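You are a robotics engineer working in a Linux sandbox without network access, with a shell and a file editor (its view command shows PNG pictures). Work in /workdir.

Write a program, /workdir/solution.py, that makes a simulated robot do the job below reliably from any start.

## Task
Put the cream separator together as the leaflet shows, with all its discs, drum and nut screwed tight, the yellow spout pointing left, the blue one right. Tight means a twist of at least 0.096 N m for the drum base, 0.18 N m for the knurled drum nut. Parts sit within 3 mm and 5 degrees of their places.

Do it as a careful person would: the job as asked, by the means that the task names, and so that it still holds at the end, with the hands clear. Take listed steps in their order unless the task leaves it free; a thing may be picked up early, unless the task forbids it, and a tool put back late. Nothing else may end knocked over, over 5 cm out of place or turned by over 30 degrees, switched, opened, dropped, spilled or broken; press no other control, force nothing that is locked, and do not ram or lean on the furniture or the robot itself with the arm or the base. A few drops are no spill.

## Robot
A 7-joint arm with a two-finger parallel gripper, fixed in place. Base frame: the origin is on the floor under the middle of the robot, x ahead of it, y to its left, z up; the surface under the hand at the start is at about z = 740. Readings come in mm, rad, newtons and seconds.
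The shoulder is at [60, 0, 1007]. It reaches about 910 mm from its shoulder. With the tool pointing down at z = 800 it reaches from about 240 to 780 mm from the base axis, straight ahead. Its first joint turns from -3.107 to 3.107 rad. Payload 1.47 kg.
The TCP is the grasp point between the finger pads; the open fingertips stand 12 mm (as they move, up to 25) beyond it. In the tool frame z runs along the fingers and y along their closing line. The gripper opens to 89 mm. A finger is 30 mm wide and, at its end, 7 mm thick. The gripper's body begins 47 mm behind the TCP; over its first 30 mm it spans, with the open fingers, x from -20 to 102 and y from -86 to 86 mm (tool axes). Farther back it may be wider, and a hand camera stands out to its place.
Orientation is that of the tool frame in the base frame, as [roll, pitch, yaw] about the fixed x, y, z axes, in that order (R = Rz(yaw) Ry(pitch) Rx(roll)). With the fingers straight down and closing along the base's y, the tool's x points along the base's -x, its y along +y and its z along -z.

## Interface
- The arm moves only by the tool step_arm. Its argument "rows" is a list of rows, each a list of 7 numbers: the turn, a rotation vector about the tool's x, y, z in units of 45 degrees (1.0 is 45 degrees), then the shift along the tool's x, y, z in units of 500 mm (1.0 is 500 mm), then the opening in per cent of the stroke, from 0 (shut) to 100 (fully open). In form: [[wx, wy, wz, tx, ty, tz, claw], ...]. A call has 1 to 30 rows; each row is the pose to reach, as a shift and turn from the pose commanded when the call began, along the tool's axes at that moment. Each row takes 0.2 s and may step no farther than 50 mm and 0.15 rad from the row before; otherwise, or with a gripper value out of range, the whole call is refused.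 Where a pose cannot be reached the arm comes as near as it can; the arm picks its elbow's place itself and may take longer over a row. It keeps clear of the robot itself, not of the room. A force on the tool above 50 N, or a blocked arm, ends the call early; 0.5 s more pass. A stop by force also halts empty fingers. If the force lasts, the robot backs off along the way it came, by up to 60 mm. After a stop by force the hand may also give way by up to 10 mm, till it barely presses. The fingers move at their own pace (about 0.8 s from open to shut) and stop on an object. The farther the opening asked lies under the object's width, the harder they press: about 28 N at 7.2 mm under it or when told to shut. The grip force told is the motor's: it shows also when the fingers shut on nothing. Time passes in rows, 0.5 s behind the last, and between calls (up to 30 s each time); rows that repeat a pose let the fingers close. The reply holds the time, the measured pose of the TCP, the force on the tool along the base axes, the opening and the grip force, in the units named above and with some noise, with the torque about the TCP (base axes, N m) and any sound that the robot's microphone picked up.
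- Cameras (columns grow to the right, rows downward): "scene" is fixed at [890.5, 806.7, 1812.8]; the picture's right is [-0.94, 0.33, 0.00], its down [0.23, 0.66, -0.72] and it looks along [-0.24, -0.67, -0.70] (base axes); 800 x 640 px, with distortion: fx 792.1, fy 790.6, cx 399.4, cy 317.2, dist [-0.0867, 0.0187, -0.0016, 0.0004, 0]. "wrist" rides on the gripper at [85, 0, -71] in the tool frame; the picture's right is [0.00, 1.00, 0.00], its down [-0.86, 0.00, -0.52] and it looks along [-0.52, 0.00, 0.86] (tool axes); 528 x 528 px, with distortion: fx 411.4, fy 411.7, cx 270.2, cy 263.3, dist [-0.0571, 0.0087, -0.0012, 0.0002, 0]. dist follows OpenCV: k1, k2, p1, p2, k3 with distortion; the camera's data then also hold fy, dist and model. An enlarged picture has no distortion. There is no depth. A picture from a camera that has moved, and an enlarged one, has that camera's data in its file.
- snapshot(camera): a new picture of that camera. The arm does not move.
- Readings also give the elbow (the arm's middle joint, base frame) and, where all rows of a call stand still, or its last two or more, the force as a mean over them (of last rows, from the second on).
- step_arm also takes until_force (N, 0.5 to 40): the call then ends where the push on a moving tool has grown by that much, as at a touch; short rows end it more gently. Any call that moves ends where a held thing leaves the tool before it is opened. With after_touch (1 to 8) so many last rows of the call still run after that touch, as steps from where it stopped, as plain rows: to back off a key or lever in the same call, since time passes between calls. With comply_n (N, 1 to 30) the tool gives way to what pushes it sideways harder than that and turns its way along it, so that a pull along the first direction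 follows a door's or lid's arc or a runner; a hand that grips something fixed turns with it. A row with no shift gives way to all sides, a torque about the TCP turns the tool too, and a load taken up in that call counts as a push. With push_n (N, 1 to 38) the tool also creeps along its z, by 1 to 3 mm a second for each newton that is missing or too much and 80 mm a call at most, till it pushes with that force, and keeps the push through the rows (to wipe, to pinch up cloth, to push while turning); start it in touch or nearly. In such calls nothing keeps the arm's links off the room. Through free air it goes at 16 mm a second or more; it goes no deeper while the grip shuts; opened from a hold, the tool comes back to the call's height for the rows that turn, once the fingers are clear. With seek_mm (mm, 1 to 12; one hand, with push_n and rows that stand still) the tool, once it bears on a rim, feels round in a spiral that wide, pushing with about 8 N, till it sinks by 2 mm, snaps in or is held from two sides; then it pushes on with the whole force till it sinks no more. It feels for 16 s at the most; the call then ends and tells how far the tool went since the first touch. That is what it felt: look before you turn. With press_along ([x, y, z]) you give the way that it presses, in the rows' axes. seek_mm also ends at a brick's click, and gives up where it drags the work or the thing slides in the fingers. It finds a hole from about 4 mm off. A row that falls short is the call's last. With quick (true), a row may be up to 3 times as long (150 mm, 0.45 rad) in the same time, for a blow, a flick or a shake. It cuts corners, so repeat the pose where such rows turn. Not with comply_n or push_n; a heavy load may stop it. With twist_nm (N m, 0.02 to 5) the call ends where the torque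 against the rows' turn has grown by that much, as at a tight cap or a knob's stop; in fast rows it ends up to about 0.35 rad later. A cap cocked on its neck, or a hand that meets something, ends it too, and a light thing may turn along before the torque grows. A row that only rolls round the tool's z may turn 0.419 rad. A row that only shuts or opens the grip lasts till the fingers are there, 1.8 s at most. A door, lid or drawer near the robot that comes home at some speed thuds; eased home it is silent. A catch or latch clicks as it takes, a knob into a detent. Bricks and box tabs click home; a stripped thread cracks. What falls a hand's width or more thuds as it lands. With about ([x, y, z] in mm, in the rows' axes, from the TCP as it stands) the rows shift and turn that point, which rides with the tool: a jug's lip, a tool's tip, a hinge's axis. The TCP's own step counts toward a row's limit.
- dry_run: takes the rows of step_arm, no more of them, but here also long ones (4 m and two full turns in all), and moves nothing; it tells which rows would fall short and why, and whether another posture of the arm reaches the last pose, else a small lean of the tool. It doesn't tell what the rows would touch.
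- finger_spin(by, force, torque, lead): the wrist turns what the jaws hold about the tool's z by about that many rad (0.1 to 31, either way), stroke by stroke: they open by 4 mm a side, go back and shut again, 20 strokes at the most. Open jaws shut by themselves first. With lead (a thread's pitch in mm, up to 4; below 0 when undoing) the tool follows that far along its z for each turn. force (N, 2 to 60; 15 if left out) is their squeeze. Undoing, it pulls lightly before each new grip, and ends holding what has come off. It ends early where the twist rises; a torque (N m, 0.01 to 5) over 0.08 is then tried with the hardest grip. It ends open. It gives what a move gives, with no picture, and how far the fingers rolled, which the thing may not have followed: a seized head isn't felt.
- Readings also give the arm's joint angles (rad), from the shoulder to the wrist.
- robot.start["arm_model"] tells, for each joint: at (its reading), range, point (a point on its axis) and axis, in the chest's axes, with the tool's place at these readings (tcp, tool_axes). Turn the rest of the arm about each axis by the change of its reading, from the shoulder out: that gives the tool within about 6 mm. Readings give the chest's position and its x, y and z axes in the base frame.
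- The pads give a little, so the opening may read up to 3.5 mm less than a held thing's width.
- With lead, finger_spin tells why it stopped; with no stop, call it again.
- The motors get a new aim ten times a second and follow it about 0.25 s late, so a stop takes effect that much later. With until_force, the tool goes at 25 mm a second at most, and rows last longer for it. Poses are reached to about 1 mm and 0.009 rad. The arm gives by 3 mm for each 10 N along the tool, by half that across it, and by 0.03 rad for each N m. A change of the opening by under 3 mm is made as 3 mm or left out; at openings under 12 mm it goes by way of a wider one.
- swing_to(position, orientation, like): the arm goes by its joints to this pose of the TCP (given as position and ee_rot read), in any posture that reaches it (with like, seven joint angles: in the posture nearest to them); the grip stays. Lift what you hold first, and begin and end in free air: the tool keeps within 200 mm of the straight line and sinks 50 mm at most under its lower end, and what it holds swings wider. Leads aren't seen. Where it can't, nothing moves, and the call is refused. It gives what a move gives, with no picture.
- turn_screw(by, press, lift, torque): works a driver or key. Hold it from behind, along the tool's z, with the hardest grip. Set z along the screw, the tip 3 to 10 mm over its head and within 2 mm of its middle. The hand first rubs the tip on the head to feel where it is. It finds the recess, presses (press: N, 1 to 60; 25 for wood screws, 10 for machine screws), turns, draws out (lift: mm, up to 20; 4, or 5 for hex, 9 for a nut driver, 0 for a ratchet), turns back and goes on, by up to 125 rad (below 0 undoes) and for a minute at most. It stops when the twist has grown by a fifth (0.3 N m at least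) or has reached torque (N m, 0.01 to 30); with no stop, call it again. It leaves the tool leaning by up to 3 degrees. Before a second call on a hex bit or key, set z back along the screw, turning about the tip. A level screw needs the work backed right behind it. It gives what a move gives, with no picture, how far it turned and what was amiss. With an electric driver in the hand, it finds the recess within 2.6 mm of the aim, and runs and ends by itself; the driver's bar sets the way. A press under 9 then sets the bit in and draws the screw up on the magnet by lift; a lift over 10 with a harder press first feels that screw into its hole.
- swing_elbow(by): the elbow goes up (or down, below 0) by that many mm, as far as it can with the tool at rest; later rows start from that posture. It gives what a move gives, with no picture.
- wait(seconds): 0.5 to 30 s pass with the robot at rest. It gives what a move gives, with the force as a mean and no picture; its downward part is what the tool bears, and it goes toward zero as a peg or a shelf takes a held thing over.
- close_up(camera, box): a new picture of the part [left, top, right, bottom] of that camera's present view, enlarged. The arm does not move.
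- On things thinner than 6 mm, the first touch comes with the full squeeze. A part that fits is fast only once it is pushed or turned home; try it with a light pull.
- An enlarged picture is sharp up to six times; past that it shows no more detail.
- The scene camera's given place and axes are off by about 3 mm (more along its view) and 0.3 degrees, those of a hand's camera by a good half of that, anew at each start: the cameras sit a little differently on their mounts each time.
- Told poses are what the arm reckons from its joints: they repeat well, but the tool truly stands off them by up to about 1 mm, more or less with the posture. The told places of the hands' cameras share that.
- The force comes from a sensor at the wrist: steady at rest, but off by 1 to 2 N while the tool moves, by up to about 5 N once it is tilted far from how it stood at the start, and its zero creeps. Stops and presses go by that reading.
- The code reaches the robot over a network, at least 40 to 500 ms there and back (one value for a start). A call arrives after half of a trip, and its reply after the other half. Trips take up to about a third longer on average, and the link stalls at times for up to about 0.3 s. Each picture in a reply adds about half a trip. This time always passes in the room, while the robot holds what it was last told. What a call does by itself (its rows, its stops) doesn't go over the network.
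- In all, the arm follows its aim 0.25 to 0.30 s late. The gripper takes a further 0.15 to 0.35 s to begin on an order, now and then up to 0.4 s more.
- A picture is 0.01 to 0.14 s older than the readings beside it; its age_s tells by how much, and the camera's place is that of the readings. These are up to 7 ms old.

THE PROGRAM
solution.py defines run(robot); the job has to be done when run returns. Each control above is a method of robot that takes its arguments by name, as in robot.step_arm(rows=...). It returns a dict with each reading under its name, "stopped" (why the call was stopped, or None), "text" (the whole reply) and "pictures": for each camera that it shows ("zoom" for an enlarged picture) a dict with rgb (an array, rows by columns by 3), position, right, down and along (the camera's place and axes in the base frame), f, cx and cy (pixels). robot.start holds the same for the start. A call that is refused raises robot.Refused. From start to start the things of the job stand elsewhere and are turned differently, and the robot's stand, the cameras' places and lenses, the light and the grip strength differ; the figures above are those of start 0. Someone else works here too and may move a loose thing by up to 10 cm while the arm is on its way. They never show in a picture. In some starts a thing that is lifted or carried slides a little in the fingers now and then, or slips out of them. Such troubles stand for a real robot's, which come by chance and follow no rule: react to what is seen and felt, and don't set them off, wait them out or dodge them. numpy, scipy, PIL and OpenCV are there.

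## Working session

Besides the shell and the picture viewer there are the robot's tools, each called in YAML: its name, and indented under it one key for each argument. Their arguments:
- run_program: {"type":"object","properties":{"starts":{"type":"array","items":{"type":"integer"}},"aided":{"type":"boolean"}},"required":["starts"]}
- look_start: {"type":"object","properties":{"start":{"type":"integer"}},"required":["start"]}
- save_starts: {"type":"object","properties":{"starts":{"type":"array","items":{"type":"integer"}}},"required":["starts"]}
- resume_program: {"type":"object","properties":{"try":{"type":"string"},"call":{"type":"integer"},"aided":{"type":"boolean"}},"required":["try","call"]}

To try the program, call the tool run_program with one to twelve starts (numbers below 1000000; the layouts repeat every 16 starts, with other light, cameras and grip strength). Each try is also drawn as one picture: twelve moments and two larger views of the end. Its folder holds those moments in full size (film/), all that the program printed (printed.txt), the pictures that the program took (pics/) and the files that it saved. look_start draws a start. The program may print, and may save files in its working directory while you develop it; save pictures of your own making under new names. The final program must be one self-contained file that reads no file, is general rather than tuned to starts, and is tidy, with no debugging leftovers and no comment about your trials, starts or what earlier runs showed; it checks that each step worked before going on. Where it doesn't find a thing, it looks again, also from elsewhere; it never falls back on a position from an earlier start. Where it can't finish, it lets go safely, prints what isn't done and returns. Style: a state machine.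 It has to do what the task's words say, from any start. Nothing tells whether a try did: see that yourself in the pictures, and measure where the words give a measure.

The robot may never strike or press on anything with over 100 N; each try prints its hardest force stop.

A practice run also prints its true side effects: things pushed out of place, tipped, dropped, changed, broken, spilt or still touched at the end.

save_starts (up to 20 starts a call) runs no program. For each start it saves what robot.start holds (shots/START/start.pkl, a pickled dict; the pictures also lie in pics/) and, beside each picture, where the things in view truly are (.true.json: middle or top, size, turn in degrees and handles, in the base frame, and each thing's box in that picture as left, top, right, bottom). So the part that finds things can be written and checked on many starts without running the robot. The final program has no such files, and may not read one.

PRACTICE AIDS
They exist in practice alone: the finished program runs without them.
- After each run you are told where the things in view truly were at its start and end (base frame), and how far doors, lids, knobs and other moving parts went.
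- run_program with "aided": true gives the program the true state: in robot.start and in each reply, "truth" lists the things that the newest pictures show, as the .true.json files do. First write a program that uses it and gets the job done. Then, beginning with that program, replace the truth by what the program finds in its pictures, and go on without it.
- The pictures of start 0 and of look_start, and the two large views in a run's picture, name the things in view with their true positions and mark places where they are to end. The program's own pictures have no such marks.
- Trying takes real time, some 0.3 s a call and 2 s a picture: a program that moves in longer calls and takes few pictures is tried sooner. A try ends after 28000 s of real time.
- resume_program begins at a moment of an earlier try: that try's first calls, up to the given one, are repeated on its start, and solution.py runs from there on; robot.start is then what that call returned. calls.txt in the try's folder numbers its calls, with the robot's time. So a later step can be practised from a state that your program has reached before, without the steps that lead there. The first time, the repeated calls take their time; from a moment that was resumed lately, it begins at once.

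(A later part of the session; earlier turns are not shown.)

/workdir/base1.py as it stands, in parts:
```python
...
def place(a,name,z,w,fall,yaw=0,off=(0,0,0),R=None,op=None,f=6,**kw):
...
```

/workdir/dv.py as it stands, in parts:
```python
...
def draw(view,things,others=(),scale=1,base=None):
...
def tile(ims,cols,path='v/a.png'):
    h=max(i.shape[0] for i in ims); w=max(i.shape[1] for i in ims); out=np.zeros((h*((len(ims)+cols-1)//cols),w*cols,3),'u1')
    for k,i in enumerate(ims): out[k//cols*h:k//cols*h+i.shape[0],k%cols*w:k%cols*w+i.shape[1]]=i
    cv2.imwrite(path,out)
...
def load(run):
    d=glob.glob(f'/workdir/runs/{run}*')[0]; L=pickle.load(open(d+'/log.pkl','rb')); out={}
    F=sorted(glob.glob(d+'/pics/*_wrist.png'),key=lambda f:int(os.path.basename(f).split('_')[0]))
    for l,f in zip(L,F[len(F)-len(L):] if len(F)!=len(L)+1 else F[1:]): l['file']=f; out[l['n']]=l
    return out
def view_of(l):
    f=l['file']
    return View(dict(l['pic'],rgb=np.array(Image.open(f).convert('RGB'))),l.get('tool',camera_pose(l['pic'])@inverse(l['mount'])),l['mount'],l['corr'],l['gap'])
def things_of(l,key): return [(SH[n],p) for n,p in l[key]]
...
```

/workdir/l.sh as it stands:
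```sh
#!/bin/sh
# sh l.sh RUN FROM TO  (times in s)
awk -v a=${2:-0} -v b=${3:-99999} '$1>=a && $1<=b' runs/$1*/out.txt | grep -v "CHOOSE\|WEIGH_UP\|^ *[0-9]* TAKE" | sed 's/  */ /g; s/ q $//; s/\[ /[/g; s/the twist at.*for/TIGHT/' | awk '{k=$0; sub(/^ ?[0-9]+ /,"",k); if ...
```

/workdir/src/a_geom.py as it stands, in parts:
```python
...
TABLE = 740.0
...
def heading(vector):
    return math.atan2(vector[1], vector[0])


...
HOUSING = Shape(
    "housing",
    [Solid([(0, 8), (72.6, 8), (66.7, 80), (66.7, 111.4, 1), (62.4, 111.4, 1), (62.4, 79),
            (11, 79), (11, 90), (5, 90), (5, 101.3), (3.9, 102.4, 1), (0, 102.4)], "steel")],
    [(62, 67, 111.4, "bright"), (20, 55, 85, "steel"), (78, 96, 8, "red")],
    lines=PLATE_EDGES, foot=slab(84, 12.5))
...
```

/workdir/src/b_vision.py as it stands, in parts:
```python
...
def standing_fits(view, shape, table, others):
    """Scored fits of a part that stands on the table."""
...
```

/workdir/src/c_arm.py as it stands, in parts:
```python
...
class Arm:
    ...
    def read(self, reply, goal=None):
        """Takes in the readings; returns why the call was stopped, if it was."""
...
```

run_program:
  starts: [40,41,42,43,44,45]
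  aided: true

```text
start 40: the program ran to its end; ended at 1038 s after 618 calls; force stops 0; side effects: none; picture: runs/030_start40/film.png
truly, at the start (base frame, mm): rubber ring middle [376.0, -73.0, 752.0], turned -92.0 degrees; disc cone middle [369.0, 250.0, 773.0], turned 3.0 degrees; separator disc middle [370.0, 356.0, 752.0], turned -90.0 degrees; separator disc middle [346.0, 486.0, 752.0], turned -128.0 degrees; separator disc middle [344.0, 634.0, 752.0], turned -126.0 degrees; separator disc middle [452.0, 323.0, 752.0], turned -82.0 degrees; separator disc middle [451.0, 419.0, 752.0], turned -95.0 degrees; separator disc middle [478.0, 577.0, 752.0], turned 27.0 degrees; separator disc middle [581.0, 337.0, 752.0], turned -71.0 degrees; brass disc middle [648.0, 467.0, 758.0], turned 56.0 degrees; drum cover middle [357.0, 38.0, 778.0], turned -27.0 degrees; milk spout middle [524.0, -173.0, 764.0], turned -89.0 degrees; cream spout middle [709.0, -137.0, 760.0], turned -104.0 degrees; float chamber middle [423.0, -422.0, 767.0], turned 167.0 degrees; float middle [400.0, -242.0, 754.0], turned -177.0 degrees; separator bowl middle [742.0, 299.0, 791.0], turned -92.0 degrees
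truly, at the end (base frame, mm): rubber ring middle [548.0, 89.0, 840.0], turned -109.0 degrees; disc cone middle [548.0, 90.0, 878.0], turned -27.0 degrees; separator disc middle [549.0, 90.0, 869.0], turned -122.0 degrees; separator disc middle [548.0, 89.0, 878.0], turned -174.0 degrees; separator disc middle [548.0, 89.0, 886.0], turned -171.0 degrees; separator disc middle [549.0, 90.0, 865.0], turned -108.0 degrees; separator disc middle [548.0, 89.0, 873.0], turned -142.0 degrees; separator disc middle [549.0, 90.0, 882.0], turned -16.0 degrees; separator disc middle [548.0, 90.0, 861.0], turned -86.0 degrees; brass disc middle [784.0, 431.0, 758.0], turned 47.0 degrees; drum cover middle [357.0, 38.0, 778.0], turned -27.0 degrees; milk spout middle [524.0, -173.0, 764.0], turned -89.0 degrees; cream spout middle [709.0, -137.0, 760.0], turned -104.0 degrees; float chamber middle [423.0, -422.0, 767.0], turned 167.0 degrees; float middle [400.0, -242.0, 754.0], turned -177.0 degrees; separator bowl middle [742.0, 299.0, 791.0], turned -92.0 degrees
drum base: DROP row 4 of 20
drum base: it is not in the fingers
rubber ring: DROP row 2 of 18
rubber ring: it is not in the fingers
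brass disc: DROP row 7 of 23
brass disc: it is not in the fingers
brass disc: the hand finds no room to take it
brass disc: the hand finds no room to take it
brass disc: the hand finds no room to take it
brass disc: the hand finds no room to take it
brass disc: the hand finds no room to take it
brass disc: the hand finds no room to take it
brass disc: the hand finds no room to take it
Not done: brass disc, drum cover, drum nut, blue spout, yellow spout, float chamber, float, bowl, milk tap

start 41: the program ran to its end; ended at 1315 s after 676 calls; force stops 0; side effects: none; picture: runs/030_start41/film.png
truly, at the start (base frame, mm): rubber ring middle [349.0, -159.0, 748.0], turned -101.0 degrees; disc cone middle [624.0, 106.0, 773.0], turned -84.0 degrees; separator disc middle [411.0, 243.0, 752.0], turned -90.0 degrees; separator disc middle [347.0, 335.0, 752.0], turned -84.0 degrees; separator disc middle [348.0, 458.0, 752.0], turned 45.0 degrees; separator disc middle [530.0, 246.0, 752.0], turned -174.0 degrees; separator disc middle [460.0, 334.0, 752.0], turned -100.0 degrees; separator disc middle [516.0, 430.0, 752.0], turned -170.0 degrees; separator disc middle [622.0, 210.0, 752.0], turned -9.0 degrees; brass disc middle [637.0, 333.0, 758.0], turned 97.0 degrees; drum cover middle [387.0, -48.0, 778.0], turned 64.0 degrees; milk spout middle [537.0, -282.0, 764.0], turned -87.0 degrees; cream spout middle [709.0, -265.0, 760.0], turned -96.0 degrees; float chamber middle [444.0, -513.0, 767.0], turned 49.0 degrees; float middle [411.0, -364.0, 754.0], turned 66.0 degrees; separator bowl middle [845.0, 210.0, 791.0], turned 92.0 degrees
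truly, at the end (base frame, mm): rubber ring middle [548.0, -10.0, 840.0], turned -125.0 degrees; disc cone middle [657.0, 300.0, 760.0], turned -133.0 degrees; separator disc middle [411.0, 243.0, 752.0], turned -90.0 degrees; separator disc middle [347.0, 335.0, 752.0], turned -84.0 degrees; separator disc middle [348.0, 458.0, 752.0], turned 45.0 degrees; separator disc middle [530.0, 246.0, 752.0], turned -174.0 degrees; separator disc middle [460.0, 334.0, 752.0], turned -100.0 degrees; separator disc middle [516.0, 430.0, 752.0], turned -170.0 degrees; separator disc middle [623.0, 217.0, 752.0], turned -11.0 degrees; brass disc middle [638.0, 336.0, 758.0], turned 97.0 degrees; drum cover middle [387.0, -48.0, 778.0], turned 64.0 degrees; milk spout middle [537.0, -282.0, 764.0], turned -87.0 degrees; cream spout middle [709.0, -265.0, 760.0], turned -96.0 degrees; float chamber middle [444.0, -513.0, 767.0], turned 49.0 degrees; float middle [411.0, -364.0, 754.0], turned 66.0 degrees; separator bowl middle [845.0, 210.0, 791.0], turned 92.0 degrees
drum base: the housing is not where it was seen
drum base: the housing is not where it was seen
drum base: DROP row 6 of 15
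drum base: it is not in the fingers
rubber ring: DROP row 8 of 18
rubber ring: it is not in the fingers
disc cone: DROP row 7 of 16
disc cone: it is not in the fingers
disc cone: it does not sit in its place
disc cone: it is no longer where it was seen
disc cone: it is no longer where it was seen
disc cone: it is no longer where it was seen
disc cone: it is no longer where it was seen
disc cone: it is no longer where it was seen
disc cone: it is not on the table
Not done: disc cone, steel disc, steel disc, steel disc, steel disc, steel disc, steel disc, steel disc, brass disc, drum cover, drum nut, blue spout, yellow spout, float chamber, float, bowl, milk tap

start 42: the program ran to its end; ended at 1918 s after 1091 calls; force stops 0; side effects: none; picture: runs/030_start42/film.png
truly, at the start (base frame, mm): rubber ring middle [341.0, -223.0, 752.0], turned -85.0 degrees; disc cone middle [505.0, 113.0, 773.0], turned 88.0 degrees; separator disc middle [371.0, 115.0, 752.0], turned -98.0 degrees; separator disc middle [312.0, 249.0, 752.0], turned 63.0 degrees; separator disc middle [357.0, 381.0, 752.0], turned -90.0 degrees; separator disc middle [408.0, 198.0, 752.0], turned -90.0 degrees; separator disc middle [505.0, 326.0, 752.0], turned 166.0 degrees; separator disc middle [321.0, 493.0, 752.0], turned 73.0 degrees; separator disc middle [501.0, 213.0, 752.0], turned -4.0 degrees; brass disc middle [601.0, 324.0, 758.0], turned 135.0 degrees; drum cover middle [303.0, -117.0, 778.0], turned -84.0 degrees; milk spout middle [477.0, -322.0, 764.0], turned -90.0 degrees; cream spout middle [676.0, -167.0, 760.0], turned 88.0 degrees; float chamber middle [420.0, -610.0, 767.0], turned -12.0 degrees; float middle [321.0, -407.0, 754.0],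 turned -89.0 degrees; separator bowl middle [665.0, 74.0, 791.0], turned -95.0 degrees
truly, at the end (base frame, mm): drum cover middle [498.0, -60.0, 880.0], turned -79.0 degrees; milk spout middle [499.0, -100.0, 869.0], turned -90.0 degrees; cream spout middle [498.0, -20.0, 907.0], turned 90.0 degrees; float chamber middle [377.0, -450.0, 767.0], turned 112.0 degrees; float middle [265.0, -385.0, 754.0], turned -79.0 degrees; separator bowl middle [665.0, 74.0, 791.0], turned -95.0 degrees; milk tap middle [548.0, -505.0, 805.0], turned -91.0 degrees; drum base middle [498.0, -60.0, 881.0], turned -95.0 degrees; knurled drum nut middle [498.0, -60.0, 925.0], turned 41.0 degrees
drum base: DROP row 5 of 21
drum base: it is not in the fingers
rubber ring: DROP row 6 of 18
rubber ring: it is not in the fingers
disc cone: DROP row 3 of 17
disc cone: it is not in the fingers
steel disc: it does not sit in its place
brass disc: DROP row 5 of 23
brass disc: it is not in the fingers
drum cover: DROP row 7 of 16
drum cover: it is not in the fingers
float chamber: DROP row 9 of 25
float chamber: it is not in the fingers
float chamber: it is no longer where it was seen
float chamber: it is no longer where it was seen
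float chamber: it is no longer where it was seen
float chamber: it is no longer where it was seen
float chamber: it is not on the table
float chamber: it does not sit in its place
float chamber: it is not on the table
Not done: float chamber, float, bowl, milk tap

start 43: the program ran to its end; ended at 1638 s after 877 calls; force stops 0; side effects: none; picture: runs/030_start43/film.png
truly, at the start (base frame, mm): rubber ring middle [357.0, -45.0, 742.0], turned -121.0 degrees; disc cone middle [449.0, 153.0, 773.0], turned -70.0 degrees; separator disc middle [343.0, 275.0, 752.0], turned -71.0 degrees; separator disc middle [358.0, 392.0, 752.0], turned 22.0 degrees; separator disc middle [432.0, 593.0, 752.0], turned -24.0 degrees; separator disc middle [544.0, 175.0, 752.0], turned -100.0 degrees; separator disc middle [459.0, 278.0, 752.0], turned -95.0 degrees; separator disc middle [465.0, 395.0, 752.0], turned -2.0 degrees; separator disc middle [546.0, 264.0, 752.0], turned -100.0 degrees; brass disc middle [575.0, 436.0, 758.0], turned -40.0 degrees; drum cover middle [674.0, 94.0, 778.0], turned 77.0 degrees; milk spout middle [526.0, -206.0, 764.0], turned -99.0 degrees; cream spout middle [699.0, -192.0, 760.0], turned -95.0 degrees; float chamber middle [402.0, -458.0, 767.0], turned 72.0 degrees; float middle [351.0, 67.0, 754.0], turned -151.0 degrees; separator bowl middle [776.0, 349.0, 791.0], turned 138.0 degrees
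truly, at the end (base frame, mm): rubber ring middle [548.0, 40.0, 840.0], turned -129.0 degrees; disc cone middle [548.0, 40.0, 878.0], turned 175.0 degrees; separator disc middle [548.0, 40.0, 873.0], turned -115.0 degrees; separator disc middle [548.0, 40.0, 882.0], turned -43.0 degrees; separator disc middle [548.0, 39.0, 886.0], turned -89.0 degrees; separator disc middle [548.0, 40.0, 865.0], turned -109.0 degrees; separator disc middle [548.0, 40.0, 861.0], turned -122.0 degrees; separator disc middle [548.0, 40.0, 877.0], turned -38.0 degrees; separator disc middle [548.0, 40.0, 869.0], turned -109.0 degrees; brass disc middle [548.0, 40.0, 896.0], turned -85.0 degrees; drum cover middle [812.0, 92.0, 778.0], turned 105.0 degrees; milk spout middle [526.0, -206.0, 764.0], turned -99.0 degrees; cream spout middle [699.0, -192.0, 760.0], turned -95.0 degrees; float chamber middle [402.0, -458.0, 767.0], turned 72.0 degrees; float middle [352.0, 64.0, 754.0], turned -151.0 degrees; separator bowl middle [776.0, 349.0, 791.0], turned 138.0 degrees
drum base: DROP row 3 of 16
drum base: it is not in the fingers
rubber ring: DROP row 8 of 18
rubber ring: it is not in the fingers
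disc cone: DROP row 8 of 16
disc cone: it is not in the fingers
disc cone: it does not sit in its place
steel disc: DROP row 5 of 16
steel disc: it is not in the fingers
steel disc: DROP row 4 of 23
steel disc: it is not in the fingers
brass disc: DROP row 3 of 23
brass disc: it is not in the fingers
drum cover: DROP row 6 of 14
drum cover: it is not in the fingers
drum cover: it is no longer where it was seen
drum cover: the fingers did not get hold of it
drum cover: it is no longer where it was seen
drum cover: it is no longer where it was seen
drum cover: it is no longer where it was seen
drum cover: it is no longer where it was seen
drum cover: it is no longer where it was seen
Not done: drum cover, drum nut, blue spout, yellow spout, float chamber, float, bowl, milk tap

start 44: the program ran to its end; ended at 1770 s after 925 calls; force stops 0; side effects: cs cover is still touched; picture: runs/030_start44/film.png
truly, at the start (base frame, mm): rubber ring middle [315.0, -162.0, 752.0], turned -90.0 degrees; disc cone middle [426.0, 135.0, 773.0], turned -51.0 degrees; separator disc middle [294.0, 253.0, 752.0], turned 138.0 degrees; separator disc middle [294.0, 404.0, 752.0], turned 145.0 degrees; separator disc middle [366.0, 575.0, 752.0], turned 106.0 degrees; separator disc middle [394.0, 250.0, 752.0], turned 13.0 degrees; separator disc middle [397.0, 380.0, 752.0], turned 1.0 degrees; separator disc middle [485.0, 506.0, 752.0], turned 7.0 degrees; separator disc middle [492.0, 227.0, 752.0], turned -95.0 degrees; brass disc middle [512.0, 340.0, 758.0], turned 1.0 degrees; drum cover middle [369.0, -46.0, 778.0], turned 24.0 degrees; milk spout middle [499.0, -297.0, 764.0], turned -91.0 degrees; cream spout middle [669.0, -280.0, 760.0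], turned -91.0 degrees; float chamber middle [385.0, -512.0, 767.0], turned -69.0 degrees; float middle [335.0, -317.0, 754.0], turned -91.0 degrees; separator bowl middle [705.0, 311.0, 791.0], turned -58.0 degrees
truly, at the end (base frame, mm): rubber ring middle [497.0, -10.0, 840.0], turned -64.0 degrees; disc cone middle [498.0, -10.0, 878.0], turned -67.0 degrees; separator disc middle [498.0, -10.0, 869.0], turned 93.0 degrees; separator disc middle [498.0, -10.0, 877.0], turned 84.0 degrees; separator disc middle [498.0, -10.0, 886.0], turned 46.0 degrees; separator disc middle [498.0, -10.0, 865.0], turned -16.0 degrees; separator disc middle [498.0, -10.0, 873.0], turned -43.0 degrees; separator disc middle [498.0, -10.0, 882.0], turned -37.0 degrees; separator disc middle [498.0, -10.0, 861.0], turned -124.0 degrees; brass disc middle [498.0, -10.0, 896.0], turned -37.0 degrees; drum cover middle [195.0, 14.0, 745.0], turned 146.0 degrees; milk spout middle [499.0, -297.0, 764.0], turned -91.0 degrees; cream spout middle [669.0, -280.0, 760.0], turned -91.0 degrees; float chamber middle [385.0, -512.0, 767.0], turned -69.0 degrees; float middle [335.0, -317.0, 754.0], turned -91.0 degrees; separator bowl middle [705.0, 311.0, 791.0], turned -58.0 degrees
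drum base: it is not in the fingers
disc cone: DROP row 2 of 16
disc cone: it is not in the fingers
brass disc: DROP row 2 of 22
brass disc: it is not in the fingers
drum cover: DROP row 6 of 14
drum cover: it is not in the fingers
drum cover: it is no longer where it was seen
drum cover: it is not on the table
drum cover: it does not sit in its place
drum cover: it is not on the table
drum cover: it does not sit in its place
drum cover: it is not on the table
drum cover: it does not sit in its place
Not done: drum cover, drum nut, blue spout, yellow spout, float chamber, float, bowl, milk tap

start 45: the program ran to its end; ended at 2063 s after 1242 calls; force stops 0; side effects: none; picture: runs/030_start45/film.png
truly, at the start (base frame, mm): rubber ring middle [292.0, -167.0, 747.0], turned -95.0 degrees; disc cone middle [528.0, 115.0, 773.0], turned -76.0 degrees; separator disc middle [312.0, 161.0, 752.0], turned -30.0 degrees; separator disc middle [319.0, 350.0, 752.0], turned -173.0 degrees; separator disc middle [300.0, 487.0, 752.0], turned 43.0 degrees; separator disc middle [415.0, 237.0, 752.0], turned -61.0 degrees; separator disc middle [490.0, 367.0, 752.0], turned -1.0 degrees; separator disc middle [474.0, 454.0, 752.0], turned -105.0 degrees; separator disc middle [606.0, 281.0, 752.0], turned -9.0 degrees; brass disc middle [582.0, 431.0, 758.0], turned -128.0 degrees; drum cover middle [291.0, -63.0, 778.0], turned -90.0 degrees; milk spout middle [505.0, -255.0, 764.0], turned 75.0 degrees; cream spout middle [685.0, -188.0, 760.0], turned -90.0 degrees; float chamber middle [432.0, -477.0, 767.0], turned 99.0 degrees; float middle [280.0, -473.0, 754.0], turned -70.0 degrees; separator bowl middle [791.0, 267.0, 791.0],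 turned -162.0 degrees
truly, at the end (base frame, mm): milk spout middle [498.0, -51.0, 869.0], turned -90.0 degrees; cream spout middle [499.0, 29.0, 907.0], turned 90.0 degrees; float chamber middle [500.0, -10.0, 948.0], turned 147.0 degrees; separator bowl middle [499.0, -9.0, 1019.0], turned -146.0 degrees; milk tap middle [500.0, -9.0, 1036.0], turned -55.0 degrees
drum base: it is no longer where it was seen
drum base: DROP row 8 of 16
drum base: it is not in the fingers
disc cone: DROP row 9 of 20
disc cone: it is not in the fingers
steel disc: it does not sit in its place
steel disc: it does not sit in its place
steel disc: it does not sit in its place
steel disc: it does not sit in its place
brass disc: DROP row 3 of 25
brass disc: it is not in the fingers
drum nut: DROP row 3 of 24
drum nut: it is not in the fingers
yellow spout: DROP row 6 of 34
yellow spout: it is not in the fingers
float chamber: DROP row 6 of 23
float chamber: it is not in the fingers
float: DROP row 6 of 27
float: it is not in the fingers
milk tap: stopped in row 12: the held thing left the tool; the commanded pose is now the measured one
milk tap: it is not in the fingers
milk tap: stopped in row 10: the held thing left the tool; the commanded pose is now the measured one
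milk tap: it is not in the fingers
milk tap: stopped in row 15: the held thing left the tool; the commanded pose is now the measured one
milk tap: it is not in the fingers
The separator is put together.
```

```bash
cd /workdir; sh l.sh 030_start41 0 200 150 | head -50; echo; sh l.sh 030_start44 90 260 150 | head -60
```

```text
 0 SURVEY drum base #0
 4 swing [0.187, -0.555, 0.0, 2.025, 0.0, 0.991, -0.002]
 38 CALIBRATE drum base #25
 51 fit #30 housing s0.49 v0.85 d[-0.5 -0.5 0.4] lean 0.5 rot 0.6 
 57 fit #34 housing s0.55 v1.00 d[0.7 -1.5 2.6] lean 0.7 rot 1.1 
 63 fit #38 housing s0.82 v0.91 d[1.7 -0.5 4.9] lean 0.1 rot 0.8 
 69 fit #42 housing s0.45 v0.88 d[-0.1 -0.2 -0.2] lean 0.0 rot 0.5 
 75 fit #46 housing s0.40 v0.96 d[-0.1 -0.3 0.3] lean 0.1 rot 0.8 
 80 fit #50 housing s0.42 v1.00 d[0.3 0.2 0.5] lean 0.2 rot 0.7 
 86 fit #54 housing s0.49 v0.86 d[0.1 -0. -0.3] lean 0.1 rot 0.8 
 86 !! Setback the housing is not where it was seen
 86 RECOVER drum base #54 q [0.5 0.2 -0.4 1.7 -0.1 1.4 2.4]
 86 SURVEY drum base #54
 91 swing [0.122, -0.557, 0.002, 2.028, 0.002, 0.986, 0.002]
 125 CALIBRATE drum base #79
 138 fit #84 housing s0.48 v0.85 d[-0.5 0.1 -0.2] lean 0.2 rot 1.3 
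 144 fit #88 housing s0.56 v1.00 d[0.7 -1.5 3.1] lean 0.6 rot 0.6 
 150 fit #92 housing s0.80 v0.92 d[0.9 1. 4.7] lean 0.1 rot 0.2 
 155 fit #96 housing s0.75 v0.86 d[2.4 0.4 3.8] lean 0.0 rot 0.8 
 161 fit #100 housing s0.36 v0.94 d[0.3 -0.1 0. ] lean 0.1 rot 1.4 
 167 fit #104 housing s0.42 v1.00 d[0.2 0.4 -0.5] lean 0.3 rot 0.7 
 173 fit #108 housing s0.48 v0.86 d[0.1 0.1 -0.4] lean 0.2 rot 1.5 
 173 !! Setback the housing is not where it was seen
 173 RECOVER drum base #108 q [0.5 0.2 -0.3 1.7 -0.1 1.4 2.4]
 173 SURVEY drum base #108
 178 swing [0.127, -0.553, 0.0, 2.021, -0.002, 0.995, -0.002]

 92 lower TOUCH z 876.8 F [-0.2 0.1 0.5]
 95 calib rim 851.6 [-0.3 1.1 -1.6] [0.9 1.5 0.7] housing [498.3 -10.1 740.2] yaw -0.2
 95 stock 19 of 19
 95 COUNT_PARTS drum base #58
 95 APPROACH drum base #58
 95 plan r 263 swivel 1.48 tilt -0.60
 127 fit #63 base s0.36 v1.00 d[-0.5 -2.5 1.3] lean 110.9 rot 2.9 
 127 fit #63 base s0.79 v1.00 d[0.5 -5.7 1.2] lean 106.6 rot 1.7 
 132 fit #67 base s0.67 v0.97 d[-0.6 1.4 0.7] lean 106.8 rot 0.3 
 132 fit #67 base s0.73 v0.97 d[-1.3 2.7 1.5] lean 107.6 rot 1.1 
 139 lower free z 36.9 F [-0.2 -0.3 0.4]
 141 fit #71 base s0.74 v0.46 d[-0. -0.4 0.5] lean 108.2 rot 0.6 
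 144 grip (0.0,) 15.6
 147 fit #75 base s0.92 v0.15 d[0.1 -0.3 -0.1] lean 107.6 rot 0.5 
 147 SET_DOWN drum base #75
 156 fit #79 base s0.57 v0.15 d[-0.5 0. -0.7] lean 0.4 rot 0.4 
 156 fit #79 base s0.89 v0.14 d[0.5 0.4 -2.1] lean 0.5 rot 0.6 
 161 lower TOUCH z 0.1 F [1.1 -0.1 -0.9]
 163 grip (36,) 36.4
 165 SEARCH drum base #82
 177 stock 19 of 19
 177 APPROACH drum base #90
 177 plan r 602 swivel 0.04 tilt 0.00
 185 fit #95 base s0.84 v1.00 d[-1. -0.8 0. ] lean 0.2 rot 0.1 
 185 fit #95 base s0.84 v1.00 d[-1.1 -0.8 0. ] lean 0.2 rot 0.1 
 189 fit #99 base s0.85 v1.00 d[-0.6 -0.2 -0.5] lean 0.2 rot 0.1 
 194 lower free z -1.0 F [0. 0.3 -0.1]
 196 fit #103 base s0.85 v1.00 d[-0. -0.2 -0.1] lean 0.2 rot 0.0 
 199 grip (0.0,) 16.0
 202 !! Setback it is not in the fingers
 202 RECOVER drum base #107 q [-0.3 0.7 0.7 1.6 -0.5 1.1 0.2]
 205 grip (36,) 36.0
 207 SEARCH drum base #109
 218 stock 19 of 19
 218 APPROACH drum base #117
 218 plan r 602 swivel 0.04 tilt 0.00
 225 fit #122 base s0.83 v1.00 d[-1.6 -1. 0. ] lean 0.2 rot 0.0 
 230 fit #126 base s0.85 v1.00 d[-0.1 0. -0.3] lean 0.2 rot 0.0 
 235 lower free z -0.9 F [-0.2 0. -0.1]
 236 fit #130 base s0.86 v1.00 d[-0.1 -0.3 -0.2] lean 0.1 rot 0.0 
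 239 grip (0.0,) 15.6
 242 fit #134 base s0.86 v0.76 d[-0.3 -0. -0. ] lean 0.2 rot 0.2 
 242 PUT_ON drum base #134
 249 fit #138 base s0.50 v0.77 d[0.3 -0.1 -0.6] lean 0.6 rot 0.7 
 249 fit #138 base s0.84 v0.83 d[-0.2 -0.1 -5.7] lean 0.1 rot 0.1 
 249 fit #138 housing s0.81 v0.76 d[-0.2 0.1 -0.6] lean 0.0 rot 0.0 
 249 stack shift [-0.2 0.1 -0.6]
 255 lower free z 108.3 F [-0.1 0.4 -2. ]
 259 lower TOUCH z 94.1 F [0. 0.1 -2.3]
 259 SCREW drum base #143
 260 grip (26.2,) 26.4
```

```bash
cd /workdir; cat > t41.py <<'E'
exec(open('/workdir/dv.py').read())
for run,nm in (('030_start40','brass disc'),('030_start41','disc cone'),('030_start42','float chamber'),('030_start43','drum cover'),('030_start44','drum cover')):
    L=load(run); T=[(n,x['centre'],x['tilt']) for n,l in L.items() for x in l['truth'] or [] if x['name']==nm]; print(run,T[-1])
E
python3 t41.py; sh l.sh 030_start45 1660 2100 130 | grep -v "fit.*\*" | head -90
```

```text
030_start40 (616, [784.0, 431.0, 758.0], 0)
030_start41 (674, [657.0, 300.0, 760.0], 108)
030_start42 (1089, [377.0, -450.0, 767.0], 180)
030_start43 (875, [812.0, 92.0, 778.0], 180)
030_start44 (923, [195.0, 14.0, 745.0], 176)
 1661 fit #986 chamber s0.77 v1.00 d[-0.4 0.9 -0.2] lean 0.1 rot 0.1 true [0.7 1.1 -0.2] tilt 0
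 1665 fit #990 chamber s0.78 v1.00 d[0. 0.2 -0.4] lean 0.1 rot 0.1 true [0.6 0.9 0.3] tilt 0
 1669 lower free z 0.2 F [-0.5 0.2 -0.8]
 1670 fit #995 chamber s0.71 v0.97 d[-0.1 0.3 -0. ] lean 0.3 rot 0.2 true [0.7 0.7 0.3] tilt 0
 1670 fit #995 chamber s0.32 v0.95 d[5.6 -5.7 4.8] lean 4.7 rot 4.7 true [-6.6 8.1 -4.5] tilt 0
 1673 grip (0.0,) 73.6
 1676 fit #999 chamber s0.72 v0.83 d[-0.5 -0.1 -0.2] lean 0.3 rot 0.2 true [1.1 0.2 1. ] tilt 0
 1676 PUT_ON float chamber #999
 1683 fit #1003 chamber s0.71 v0.83 d[0. -0. -0.] lean 0.2 rot 0.0 true [-0.2 1. 0.1] tilt 0
 1683 fit #1003 spout s0.62 v0.13 d[0.2 0.6 -0.2] lean 0.0 rot 0.0 true [0.6 38.9 0.3] tilt 0
 1683 fit #1003 spout s0.90 v0.15 d[0.3 -0.2 0.8] lean 0.0 rot 0.0 true [-0.5 40.6 -0.7] tilt 0
 1683 stack shift [1.3 -1.2 0.8]
 1685 lower free z 193.9 F [-0.6 0.7 -1.5]
 1689 lower free z 180.5 F [-0.9 0.1 2.6]
 1691 grip (89.0,) 88.8
 1693 CHECK float chamber #1009
 1696 fit #1013 spout s0.90 v0.20 d[1.6 -1. -34.2] lean 0.0 rot 90.0 true [-0.8 40.5 -0.1] tilt 0
 1696 fit #1013 spout s0.91 v0.20 d[1.7 -1.1 -34.1] lean 0.0 rot 90.0 true [-0.9 40.5 -0.2] tilt 0
 1696 stack shift [1.6 -1. 0.2]
 1696 fit #1013 chamber s0.83 v1.00 d[2.2 -1. 0.4] lean 0.1 rot 0.1 true [-0.4 0.5 -0.2] tilt 0
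 1696 fit #1013 chamber s0.84 v1.00 d[2.4 -1. 0.5] lean 0.1 rot 0.1 true [-0.6 0.5 -0.3] tilt 0
 1696 APPROACH float #1013
 1696 plan r 524 swivel 0.09 tilt 0.00
 1704 fit #1018 float s0.29 v1.00 d[0.1 0.1 0.4] lean 0.0 rot 0.0 true [1. 3.1 0.4] tilt 0
 1704 fit #1018 float s0.80 v1.00 d[1.1 2.4 0.9] lean 0.0 rot 0.0 true [-0.1 0.9 -0.1] tilt 0
 1707 fit #1022 float s0.91 v0.88 d[-0. -0.1 -0.3] lean 0.0 rot 0.0 true [-0.1 1.1 0.2] tilt 0
 1711 lower free z 0.1 F [-0.3 0.5 -1. ]
 1712 fit #1026 float s0.93 v0.80 d[-0.2 0. -0.2] lean 0.0 rot 0.0 true [0.1 1. 0.3] tilt 0
 1714 grip (0.0,) 12.9
 1717 fit #1030 float s0.93 v0.71 d[-0.5 -0.1 -0.1] lean 0.1 rot 0.1 true [0.8 0.2 -0.2] tilt 0
 1720 RECOVER float #1031 q [-0.9 0.1 -0. 1.9 0. 1.1 -0.1]
 1722 !! Setback it is not in the fingers
 1722 RECOVER float #1034 q [-0.9 0.1 -0. 1.9 0. 1.1 -0.1]
 1724 grip (24,) 23.7
 1726 SEARCH float #1036
 1735 stock 3 of 3
 1735 APPROACH float #1044
 1735 plan r 522 swivel 0.09 tilt 0.00
 1741 fit #1049 float s0.82 v1.00 d[0. 1.6 0.5] lean 0.1 rot 0.1 true [1. 0.3 -0.2] tilt 0
 1741 fit #1049 float s0.82 v1.00 d[0. 1.7 0.5] lean 0.1 rot 0.1 true [1. 0.3 -0.1] tilt 0
 1745 fit #1053 float s0.91 v0.87 d[0.1 -0.3 -0.2] lean 0.1 rot 0.0 true [0.9 0.6 0.1] tilt 0
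 1748 lower free z 0.1 F [-0.5 0.6 -1.1]
 1750 fit #1057 float s0.91 v0.80 d[-0.1 0.1 -0.4] lean 0.1 rot 0.0 true [1. 0.5 0.5] tilt 0
 1751 grip (0.0,) 12.9
 1754 fit #1061 float s0.94 v0.71 d[-0.5 -0.1 -0.3] lean 0.2 rot 0.2 true [0.5 0.8 0.8] tilt 0
 1754 PUT_ON float #1061
 1762 fit #1065 float s0.86 v0.71 d[0. 0. -0.1] lean 0.0 rot 0.2 true [0.1 0.8 0.9] tilt 0
 1762 fit #1065 chamber s0.75 v0.81 d[1.5 -1.1 -0.3] lean 0.0 rot 0.0 true [0.2 0.6 0.5] tilt 0
 1762 fit #1065 chamber s0.75 v0.81 d[0.1 -0.1 -0.3] lean 0.0 rot 0.0 true [0.2 0.6 0.5] tilt 0
 1762 stack shift [1.6 -1.1 -0.3]
 1767 lower free z 212.2 F [-0.3 0.6 -1. ]
 1770 lower TOUCH z 198.3 F [-0.5 0.2 -0.6]
 1772 grip (24,) 23.7
 1774 CHECK float #1072
 1779 swing [-0.023, -0.555, -0.002, 2.025, 0.0, 0.993, 0.002]
 1784 fit #1079 chamber s0.91 v1.00 d[1.9 -1.1 -17.6] lean 0.0 rot 0.0 true [-0.1 0.5 0.1] tilt 0
 1784 fit #1079 chamber s0.91 v1.00 d[1.9 -1.1 -17.6] lean 0.0 rot 0.0 true [-0.1 0.6 0.1] tilt 0
 1784 stack shift [1.9 -1.1 0.1]
 1784 fit #1079 float s0.81 v1.00 d[1.8 -1. 0.4] lean 0.1 rot 0.1 true [0. 0.5 -0.1] tilt 0
 1784 fit #1079 float s0.86 v1.00 d[1.5 -1.1 0.9] lean 2.5 rot 2.5 true [-0.3 0.3 -0.7] tilt 0
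 1784 APPROACH bowl #1079
 1784 plan r 704 swivel -0.78 tilt 0.00
 1790 fit #1084 bowl s0.86 v0.65 d[-0. -0.3 -1.7] lean 0.2 rot 0.1 true [0.5 1.6 -0.1] tilt 0
 1790 fit #1084 bowl s0.84 v0.65 d[0. -0.4 -1.7] lean 0.2 rot 0.1 true [0.5 1.7 -0.1] tilt 0
 1793 fit #1088 bowl s0.77 v0.54 d[0. -0.1 -0.8] lean 0.2 rot 0.1 true [0.4 1.6 0.7] tilt 0
 1797 lower free z -1.2 F [-0.5 0.7 -0.9]
 1798 fit #1092 bowl s0.84 v0.48 d[-0.2 0.4 -1.5] lean 0.1 rot 0.1 true [0.6 1.3 1.4] tilt 0
 1800 grip (0.0,) 5.9
 1804 fit #1096 bowl s0.39 v0.45 d[-0.5 -0.2 0.2] lean 0.4 rot 0.7 true [-2.3 0.5 -0.2] tilt 0
 1804 fit #1096 bowl s0.88 v0.39 d[-2.7 -0.3 -1.5] lean 0.6 rot 0.6 true [0.7 1.1 1.4] tilt 0
 1804 PUT_ON bowl #1096
 1811 fit #1100 bowl s0.89 v0.39 d[0.1 -0.4 -0.1] lean 0.3 rot 0.2 true [0.4 1.4 1. ] tilt 0
 1811 fit #1100 chamber s0.88 v0.09 d[1.3 -1.9 -0.1] lean 0.0 rot 0.0 true [0.5 1.4 0.3] tilt 0
 1811 fit #1100 chamber s0.87 v0.09 d[-0.2 0. 0. ] lean 0.0 rot 0.0 true [0.4 1.4 0.2] tilt 0
 1811 stack shift [0. -0. -0.]
 1814 lower free z 240.0 F [-0.6 0.6 -3.2]
 1818 lower free z 226.0 F [-1.1 0.3 -0.5]
 1819 grip (24,) 24.1
 1821 CHECK bowl #1107
 1828 fit #1111 chamber s0.77 v0.17 d[0.5 -0.6 -46.9] lean 0.0 rot 0.0 true [1.3 1.1 0.2] tilt 0
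 1828 fit #1111 chamber s0.75 v0.17 d[0.4 -0.7 -46.7] lean 0.0 rot 0.0 true [1.4 1.2 -0. ] tilt 0
 1828 stack shift [0.5 -0.6 0. ]
 1828 fit #1111 bowl s0.85 v1.00 d[-0.2 -0.2 0.1] lean 0.2 rot 0.2 true [1.1 1.6 -0.6] tilt 0
 1828 fit #1111 bowl s0.85 v1.00 d[-0.2 -0.3 0.2] lean 0.2 rot 0.2 true [1.1 1.7 -0.7] tilt 0
 1828 APPROACH milk tap #1111
 1828 plan r 670 swivel -0.03 tilt -0.00
 1835 fit #1116 tap s0.80 v1.00 d[-1.6 1.3 0.2] lean 0.2 rot 0.1 
 1835 fit #1116 tap s0.81 v1.00 d[-1.8 1.3 0.1] lean 0.2 rot 0.0 
 1839 fit #1120 tap s0.79 v1.00 d[-0. -0. -0.3] lean 0.2 rot 0.0 
 1842 lower free z 2.8 F [-0.4 0.2 -0.5]
```

```bash
cd /workdir; sh l.sh 030_start45 1842 2100 110 | grep -v "fit.*\*\|bowl\|stack shift" | head -80; sh l.sh 030_start41 178 300 150 | head -14
```

```text
 1842 lower free z 2.8 F [-0.4 0.2 -0.5]
 1843 fit #1124 tap s0.76 v1.00 d[-0.1 -0. -0.5] lean 0.1 rot 0.1 
 1845 grip (0.0,) 21.8
 1849 fit #1128 tap s0.86 v0.85 d[-0.2 -0.5 -0.2] lean 0.1 rot 0.0 
 1849 PUT_ON milk tap #1128
 1852 !! Setback stopped in row 12: the held thing left the tool; the commanded pose is now the measured one
 1852 RECOVER milk tap #1130 q [-0.5 0.5 0. 1. -0. 1.7 0. ]
 1855 !! Setback it is not in the fingers
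 1855 RECOVER milk tap #1133 q [-0.5 0.5 0. 0.9 -0. 1.8 0. ]
 1857 grip (42,) 41.4
 1858 SEARCH milk tap #1135
 1867 stock 1 of 1
 1867 APPROACH milk tap #1143
 1867 plan r 661 swivel 1.12 tilt 0.00
 1878 fit #1148 tap s0.83 v1.00 d[-0.1 0.2 -0.6] lean 89.4 rot 0.5 
 1882 fit #1152 tap s0.88 v1.00 d[0.6 0.5 0.3] lean 88.7 rot 0.7 
 1885 lower free z 7.9 F [-0.1 0.6 -1.1]
 1886 fit #1156 tap s0.83 v0.88 d[0.3 -0.1 0.3] lean 88.8 rot 0.1 
 1889 grip (0.0,) 21.8
 1892 fit #1160 tap s0.73 v0.64 d[0.4 -0. -0.1] lean 88.6 rot 0.2 
 1892 SET_DOWN milk tap #1160
 1898 fit #1164 tap s0.78 v0.64 d[0. -0.3 -0. ] lean 0.2 rot 0.1 
 1902 lower TOUCH z -0.2 F [-0.8 1.2 -0.2]
 1904 grip (42,) 42.5
 1906 SEARCH milk tap #1167
 1919 stock 0 of 1
 1919 APPROACH milk tap #1176
 1919 plan r 670 swivel -0.02 tilt 0.00
 1954 fit #1181 tap s0.86 v1.00 d[-0.2 1.3 0.4] lean 0.2 rot 0.2 
 1958 fit #1185 tap s0.89 v1.00 d[0. -0.1 0.4] lean 0.1 rot 0.0 
 1961 lower free z -1.0 F [-0.6 0.4 -0.9]
 1962 fit #1189 tap s0.87 v1.00 d[-0.3 0.2 0. ] lean 0.1 rot 0.0 
 1964 grip (0.0,) 21.8
 1968 fit #1193 tap s0.87 v0.85 d[-0.5 -0.2 0.1] lean 0.1 rot 0.1 
 1968 PUT_ON milk tap #1193
 1971 !! Setback stopped in row 10: the held thing left the tool; the commanded pose is now the measured one
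 1971 RECOVER milk tap #1195 q [-0.5 0.6 0.2 0.8 -0.1 1.7 0.1]
 1973 !! Setback it is not in the fingers
 1973 RECOVER milk tap #1198 q [-0.5 0.6 0.2 0.8 -0.1 1.7 0.1]
 1975 grip (42,) 42.2
 1976 SEARCH milk tap #1200
 1984 stock 0 of 1
 1984 APPROACH milk tap #1208
 1984 plan r 649 swivel -0.06 tilt 0.00
 2020 fit #1213 tap s0.55 v1.00 d[0. 0.9 -0.5] lean 0.0 rot 0.1 
 2020 fit #1213 tap s0.85 v1.00 d[-2.4 2.2 2.1] lean 0.2 rot 0.2 
 2023 fit #1217 tap s0.87 v1.00 d[0.2 -0.2 1.9] lean 0.2 rot 0.1 
 2027 lower free z -1.8 F [-0.8 0.7 -0.7]
 2028 fit #1221 tap s0.85 v1.00 d[0.4 0.1 0.3] lean 0.1 rot 0.1 
 2030 grip (0.0,) 21.5
 2033 fit #1225 tap s0.83 v0.84 d[0.4 0.3 0.3] lean 0.4 rot 0.6 
 2033 PUT_ON milk tap #1225
 2040 fit #1229 tap s0.88 v0.85 d[0.7 -0.9 -0.9] lean 0.5 rot 0.5 
 2044 !! Setback stopped in row 15: the held thing left the tool; the commanded pose is now the measured one
 2044 RECOVER milk tap #1231 q [-0.3 -0.1 0.3 1.6 0. 1.6 -0. ]
 2047 !! Setback it is not in the fingers
 2047 RECOVER milk tap #1234 q [-0.3 -0.1 0.3 1.6 0. 1.6 -0. ]
 2049 grip (42,) 41.4
 2051 CHECK milk tap #1236
 2057 fit #1240 tap s0.91 v0.82 d[1.9 -0.1 -0. ] lean 0.1 rot 0.1 
 2057 fit #1240 tap s0.90 v0.84 d[2.6 3.9 1.6] lean 1.1 rot 1.1 
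 2057 FINISH milk tap #1240
 2062 END
 178 swing [0.127, -0.553, 0.0, 2.021, -0.002, 0.995, -0.002]
 212 CALIBRATE drum base #133
 224 fit #138 housing s0.49 v0.85 d[-0.6 -0.1 0.2] lean 0.5 rot 0.6 
 230 fit #142 housing s0.56 v1.00 d[0.6 -1. 2.8] lean 0.6 rot 0.6 
 236 fit #146 housing s0.80 v0.92 d[1.3 0.2 4.5] lean 0.1 rot 0.2 
 242 fit #150 housing s0.82 v0.84 d[1.2 0. 3.5] lean 0.1 rot 0.8 
 248 fit #154 housing s0.81 v0.94 d[1.1 0.5 4.6] lean 0.1 rot 0.1 
 253 fit #158 housing s0.41 v1.00 d[-0.1 1. 0.9] lean 0.4 rot 0.6 
 259 fit #162 housing s0.48 v0.86 d[-0.2 0.1 -0.5] lean 0.2 rot 1.4 
 271 lower TOUCH z 876.8 F [0.1 0.1 0.3]
 273 calib rim 851.6 [0.7 0.5 4. ] [1.5 -6.6 6.6] housing [548.2 -9.8 740.3] yaw -0.7
 273 stock 19 of 19
 273 COUNT_PARTS drum base #167
 273 APPROACH drum base #167
```

```bash
cd /workdir; cat > t42.py <<'E'
exec(open('/workdir/dv.py').read())
L=load('030_start41'); ns=list(L); l=L[30]; H=things_of(l,'stack')[0]; print(H[1][:3,3], math.degrees(heading(H[1][:3,0])))
ims=[draw(view_of(L[n]),[H],(),1) for n in (ns[3],30,38,46)]
for n in ns[:6]:
    v=view_of(L[n]); print(n,[(round(s,2),f.place[:3,3].round(1),round(f.support,2)) for s,f in standing_fits(v,HOUSING,TABLE,[])])
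print(things_of(list(L.values())[-1],'stack')[0][1][:3,3], list(L.values())[-1]['corr'][:3,3])
tile(ims,4)
E
rm -f v/a.png; python3 t42.py; grep -h "calib rim" runs/02[458]*/out.txt runs/030*/out.txt | cut -c10-
```

```text
[552.36 -11.75 739.32] 0.5055512392697332
5 []
9 []
13 [(np.float64(0.52), array([551.5, -10.4, 739.9]), 0.6)]
17 [(np.float64(0.51), array([553.7, -10.6, 740. ]), 0.58)]
21 []
25 []
[548.16  -9.84 740.27] [0.72 0.53 4.02]
calib rim 851.0 [-0.9 -0.6  0.1] [2.4 1.2 0.1] housing [497.9 -60.3 739.8] yaw 0.1
calib rim 851.0 [ 0.1  0.5 -1.2] [-0.2 -0.4  1.6] housing [547.8  39.7 739.7] yaw -0.1
calib rim 851.6 [0.9 0.6 1.5] [ 0.1 -0.5 -0.6] housing [598.4  39.5 740.3] yaw -0.2
calib rim 851.6 [-2.5  0.9 -1.2] [0.8 1.3 0.7] housing [547.8  40.5 740.3] yaw 0.0
calib rim 851.1 [-0.  -0.2  2.3] [-1.4 -2.2  0.7] housing [498.   -9.6 739.9] yaw -0.0
calib rim 851.3 [ 0.6  0.2 -2. ] [-0.6  0.8 -2.5] housing [548.   39.7 740. ] yaw -0.2
calib rim 850.9 [-0.8 -1.5  1.3] [ 2.   0.4 -0.3] housing [547.9  89.8 739.7] yaw -0.1
calib rim 851.5 [-2.   0.8 -1.1] [ 1.2 -1.9 -1.5] housing [548.8 -11.2 740.1] yaw -0.2
calib rim 851.3 [-0.8 -1.1 -0.3] [ 1.  -0.7 -1.3] housing [ 416.1 -288.3  740.1] yaw -45.1
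calib rim 851.4 [-0.7  2.   2.1] [ 2.7  4.2 -1.7] housing [ 598.2 -109.   740.2] yaw 0.0
calib rim 850.8 [2.  0.6 0.6] [ 0.   1.2 -1.3] housing [546.8  90.  739.7] yaw -0.1
calib rim 851.7 [-0.5  1.3  3.6] [1.9 1.  1.6] housing [498.5  -9.8 740.3] yaw -0.2
calib rim 851.2 [-1.2 -0.   1.5] [-2.3 -1.1  0.5] housing [548.3  90.1 739.9] yaw -0.2
calib rim 851.1 [ 0.5 -1.   1.1] [-0.5  3.2 -0.7] housing [498.  -10.5 739.7] yaw 0.0
calib rim 850.8 [-1.4 -1.3 -1.4] [ 4.   0.3 -1.2] housing [497.9 -10.5 739.4] yaw -0.1
calib rim 851.1 [-1.5  2.   0.5] [ 3.2  0.3 -3.8] housing [548.1 -61.1 739.8] yaw 0.3
calib rim 851.4 [-1.4 -0.  -4.9] [-1.5 -3.3  1.3] housing [498.4 -10.7 740. ] yaw -0.4
calib rim 851.1 [-0.1  1.4  0.7] [-1.1  0.3  1.9] housing [ 415.9 -288.2  739.9] yaw -45.0
calib rim 851.1 [-1.9 -1.   1.5] [-1.8  0.9  3. ] housing [ 598.2 -110.   739.8] yaw -0.0
calib rim 851.5 [-0.9 -0.   1.1] [-3.2  0.3  2.9] housing [598.4  39.7 740.2] yaw -0.1
calib rim 851.1 [-1.1  1.3  3.5] [ 4.4  4.1 -2.5] housing [548.2  40.1 739.8] yaw 0.0
calib rim 851.2 [ 2.1 -0.6  2.6] [1.7 0.1 0.3] housing [548.1  90.  739.9] yaw 0.2
calib rim 851.0 [0.5 0.7 1.8] [ 1.3  0.1 -1.7] housing [498.  -10.5 739.8] yaw 0.0
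calib rim 851.0 [0.2 1.4 2.1] [-1.8 -1.  -0.9] housing [547.9  39.8 739.7] yaw -0.1
calib rim 850.9 [-0.4 -2.2  0.5] [ 3.2  1.7 -2.6] housing [547.9 -60.  739.6] yaw -0.1
calib rim 852.2 [-0.1  0.5  4. ] [1.5 1.5 1.4] housing [548.1  91.2 740.8] yaw -0.2
calib rim 851.6 [0.7 0.5 4. ] [ 1.5 -6.6  6.6] housing [548.2  -9.8 740.3] yaw -0.7
calib rim 851.2 [2.1 0.5 5.2] [2.3 0.8 1.2] housing [498.  -60.4 739.9] yaw 0.1
calib rim 851.6 [-0.8  1.4  4.5] [1.1 1.2 2.8] housing [547.8  40.2 740.3] yaw -0.1
calib rim 851.6 [-0.3  1.1 -1.6] [0.9 1.5 0.7] housing [498.3 -10.1 740.2] yaw -0.2
calib rim 851.5 [1.1 2.9 3.7] [ 1.8  2.8 -4.2] housing [498.2 -10.5 740.2] yaw 0.3
```

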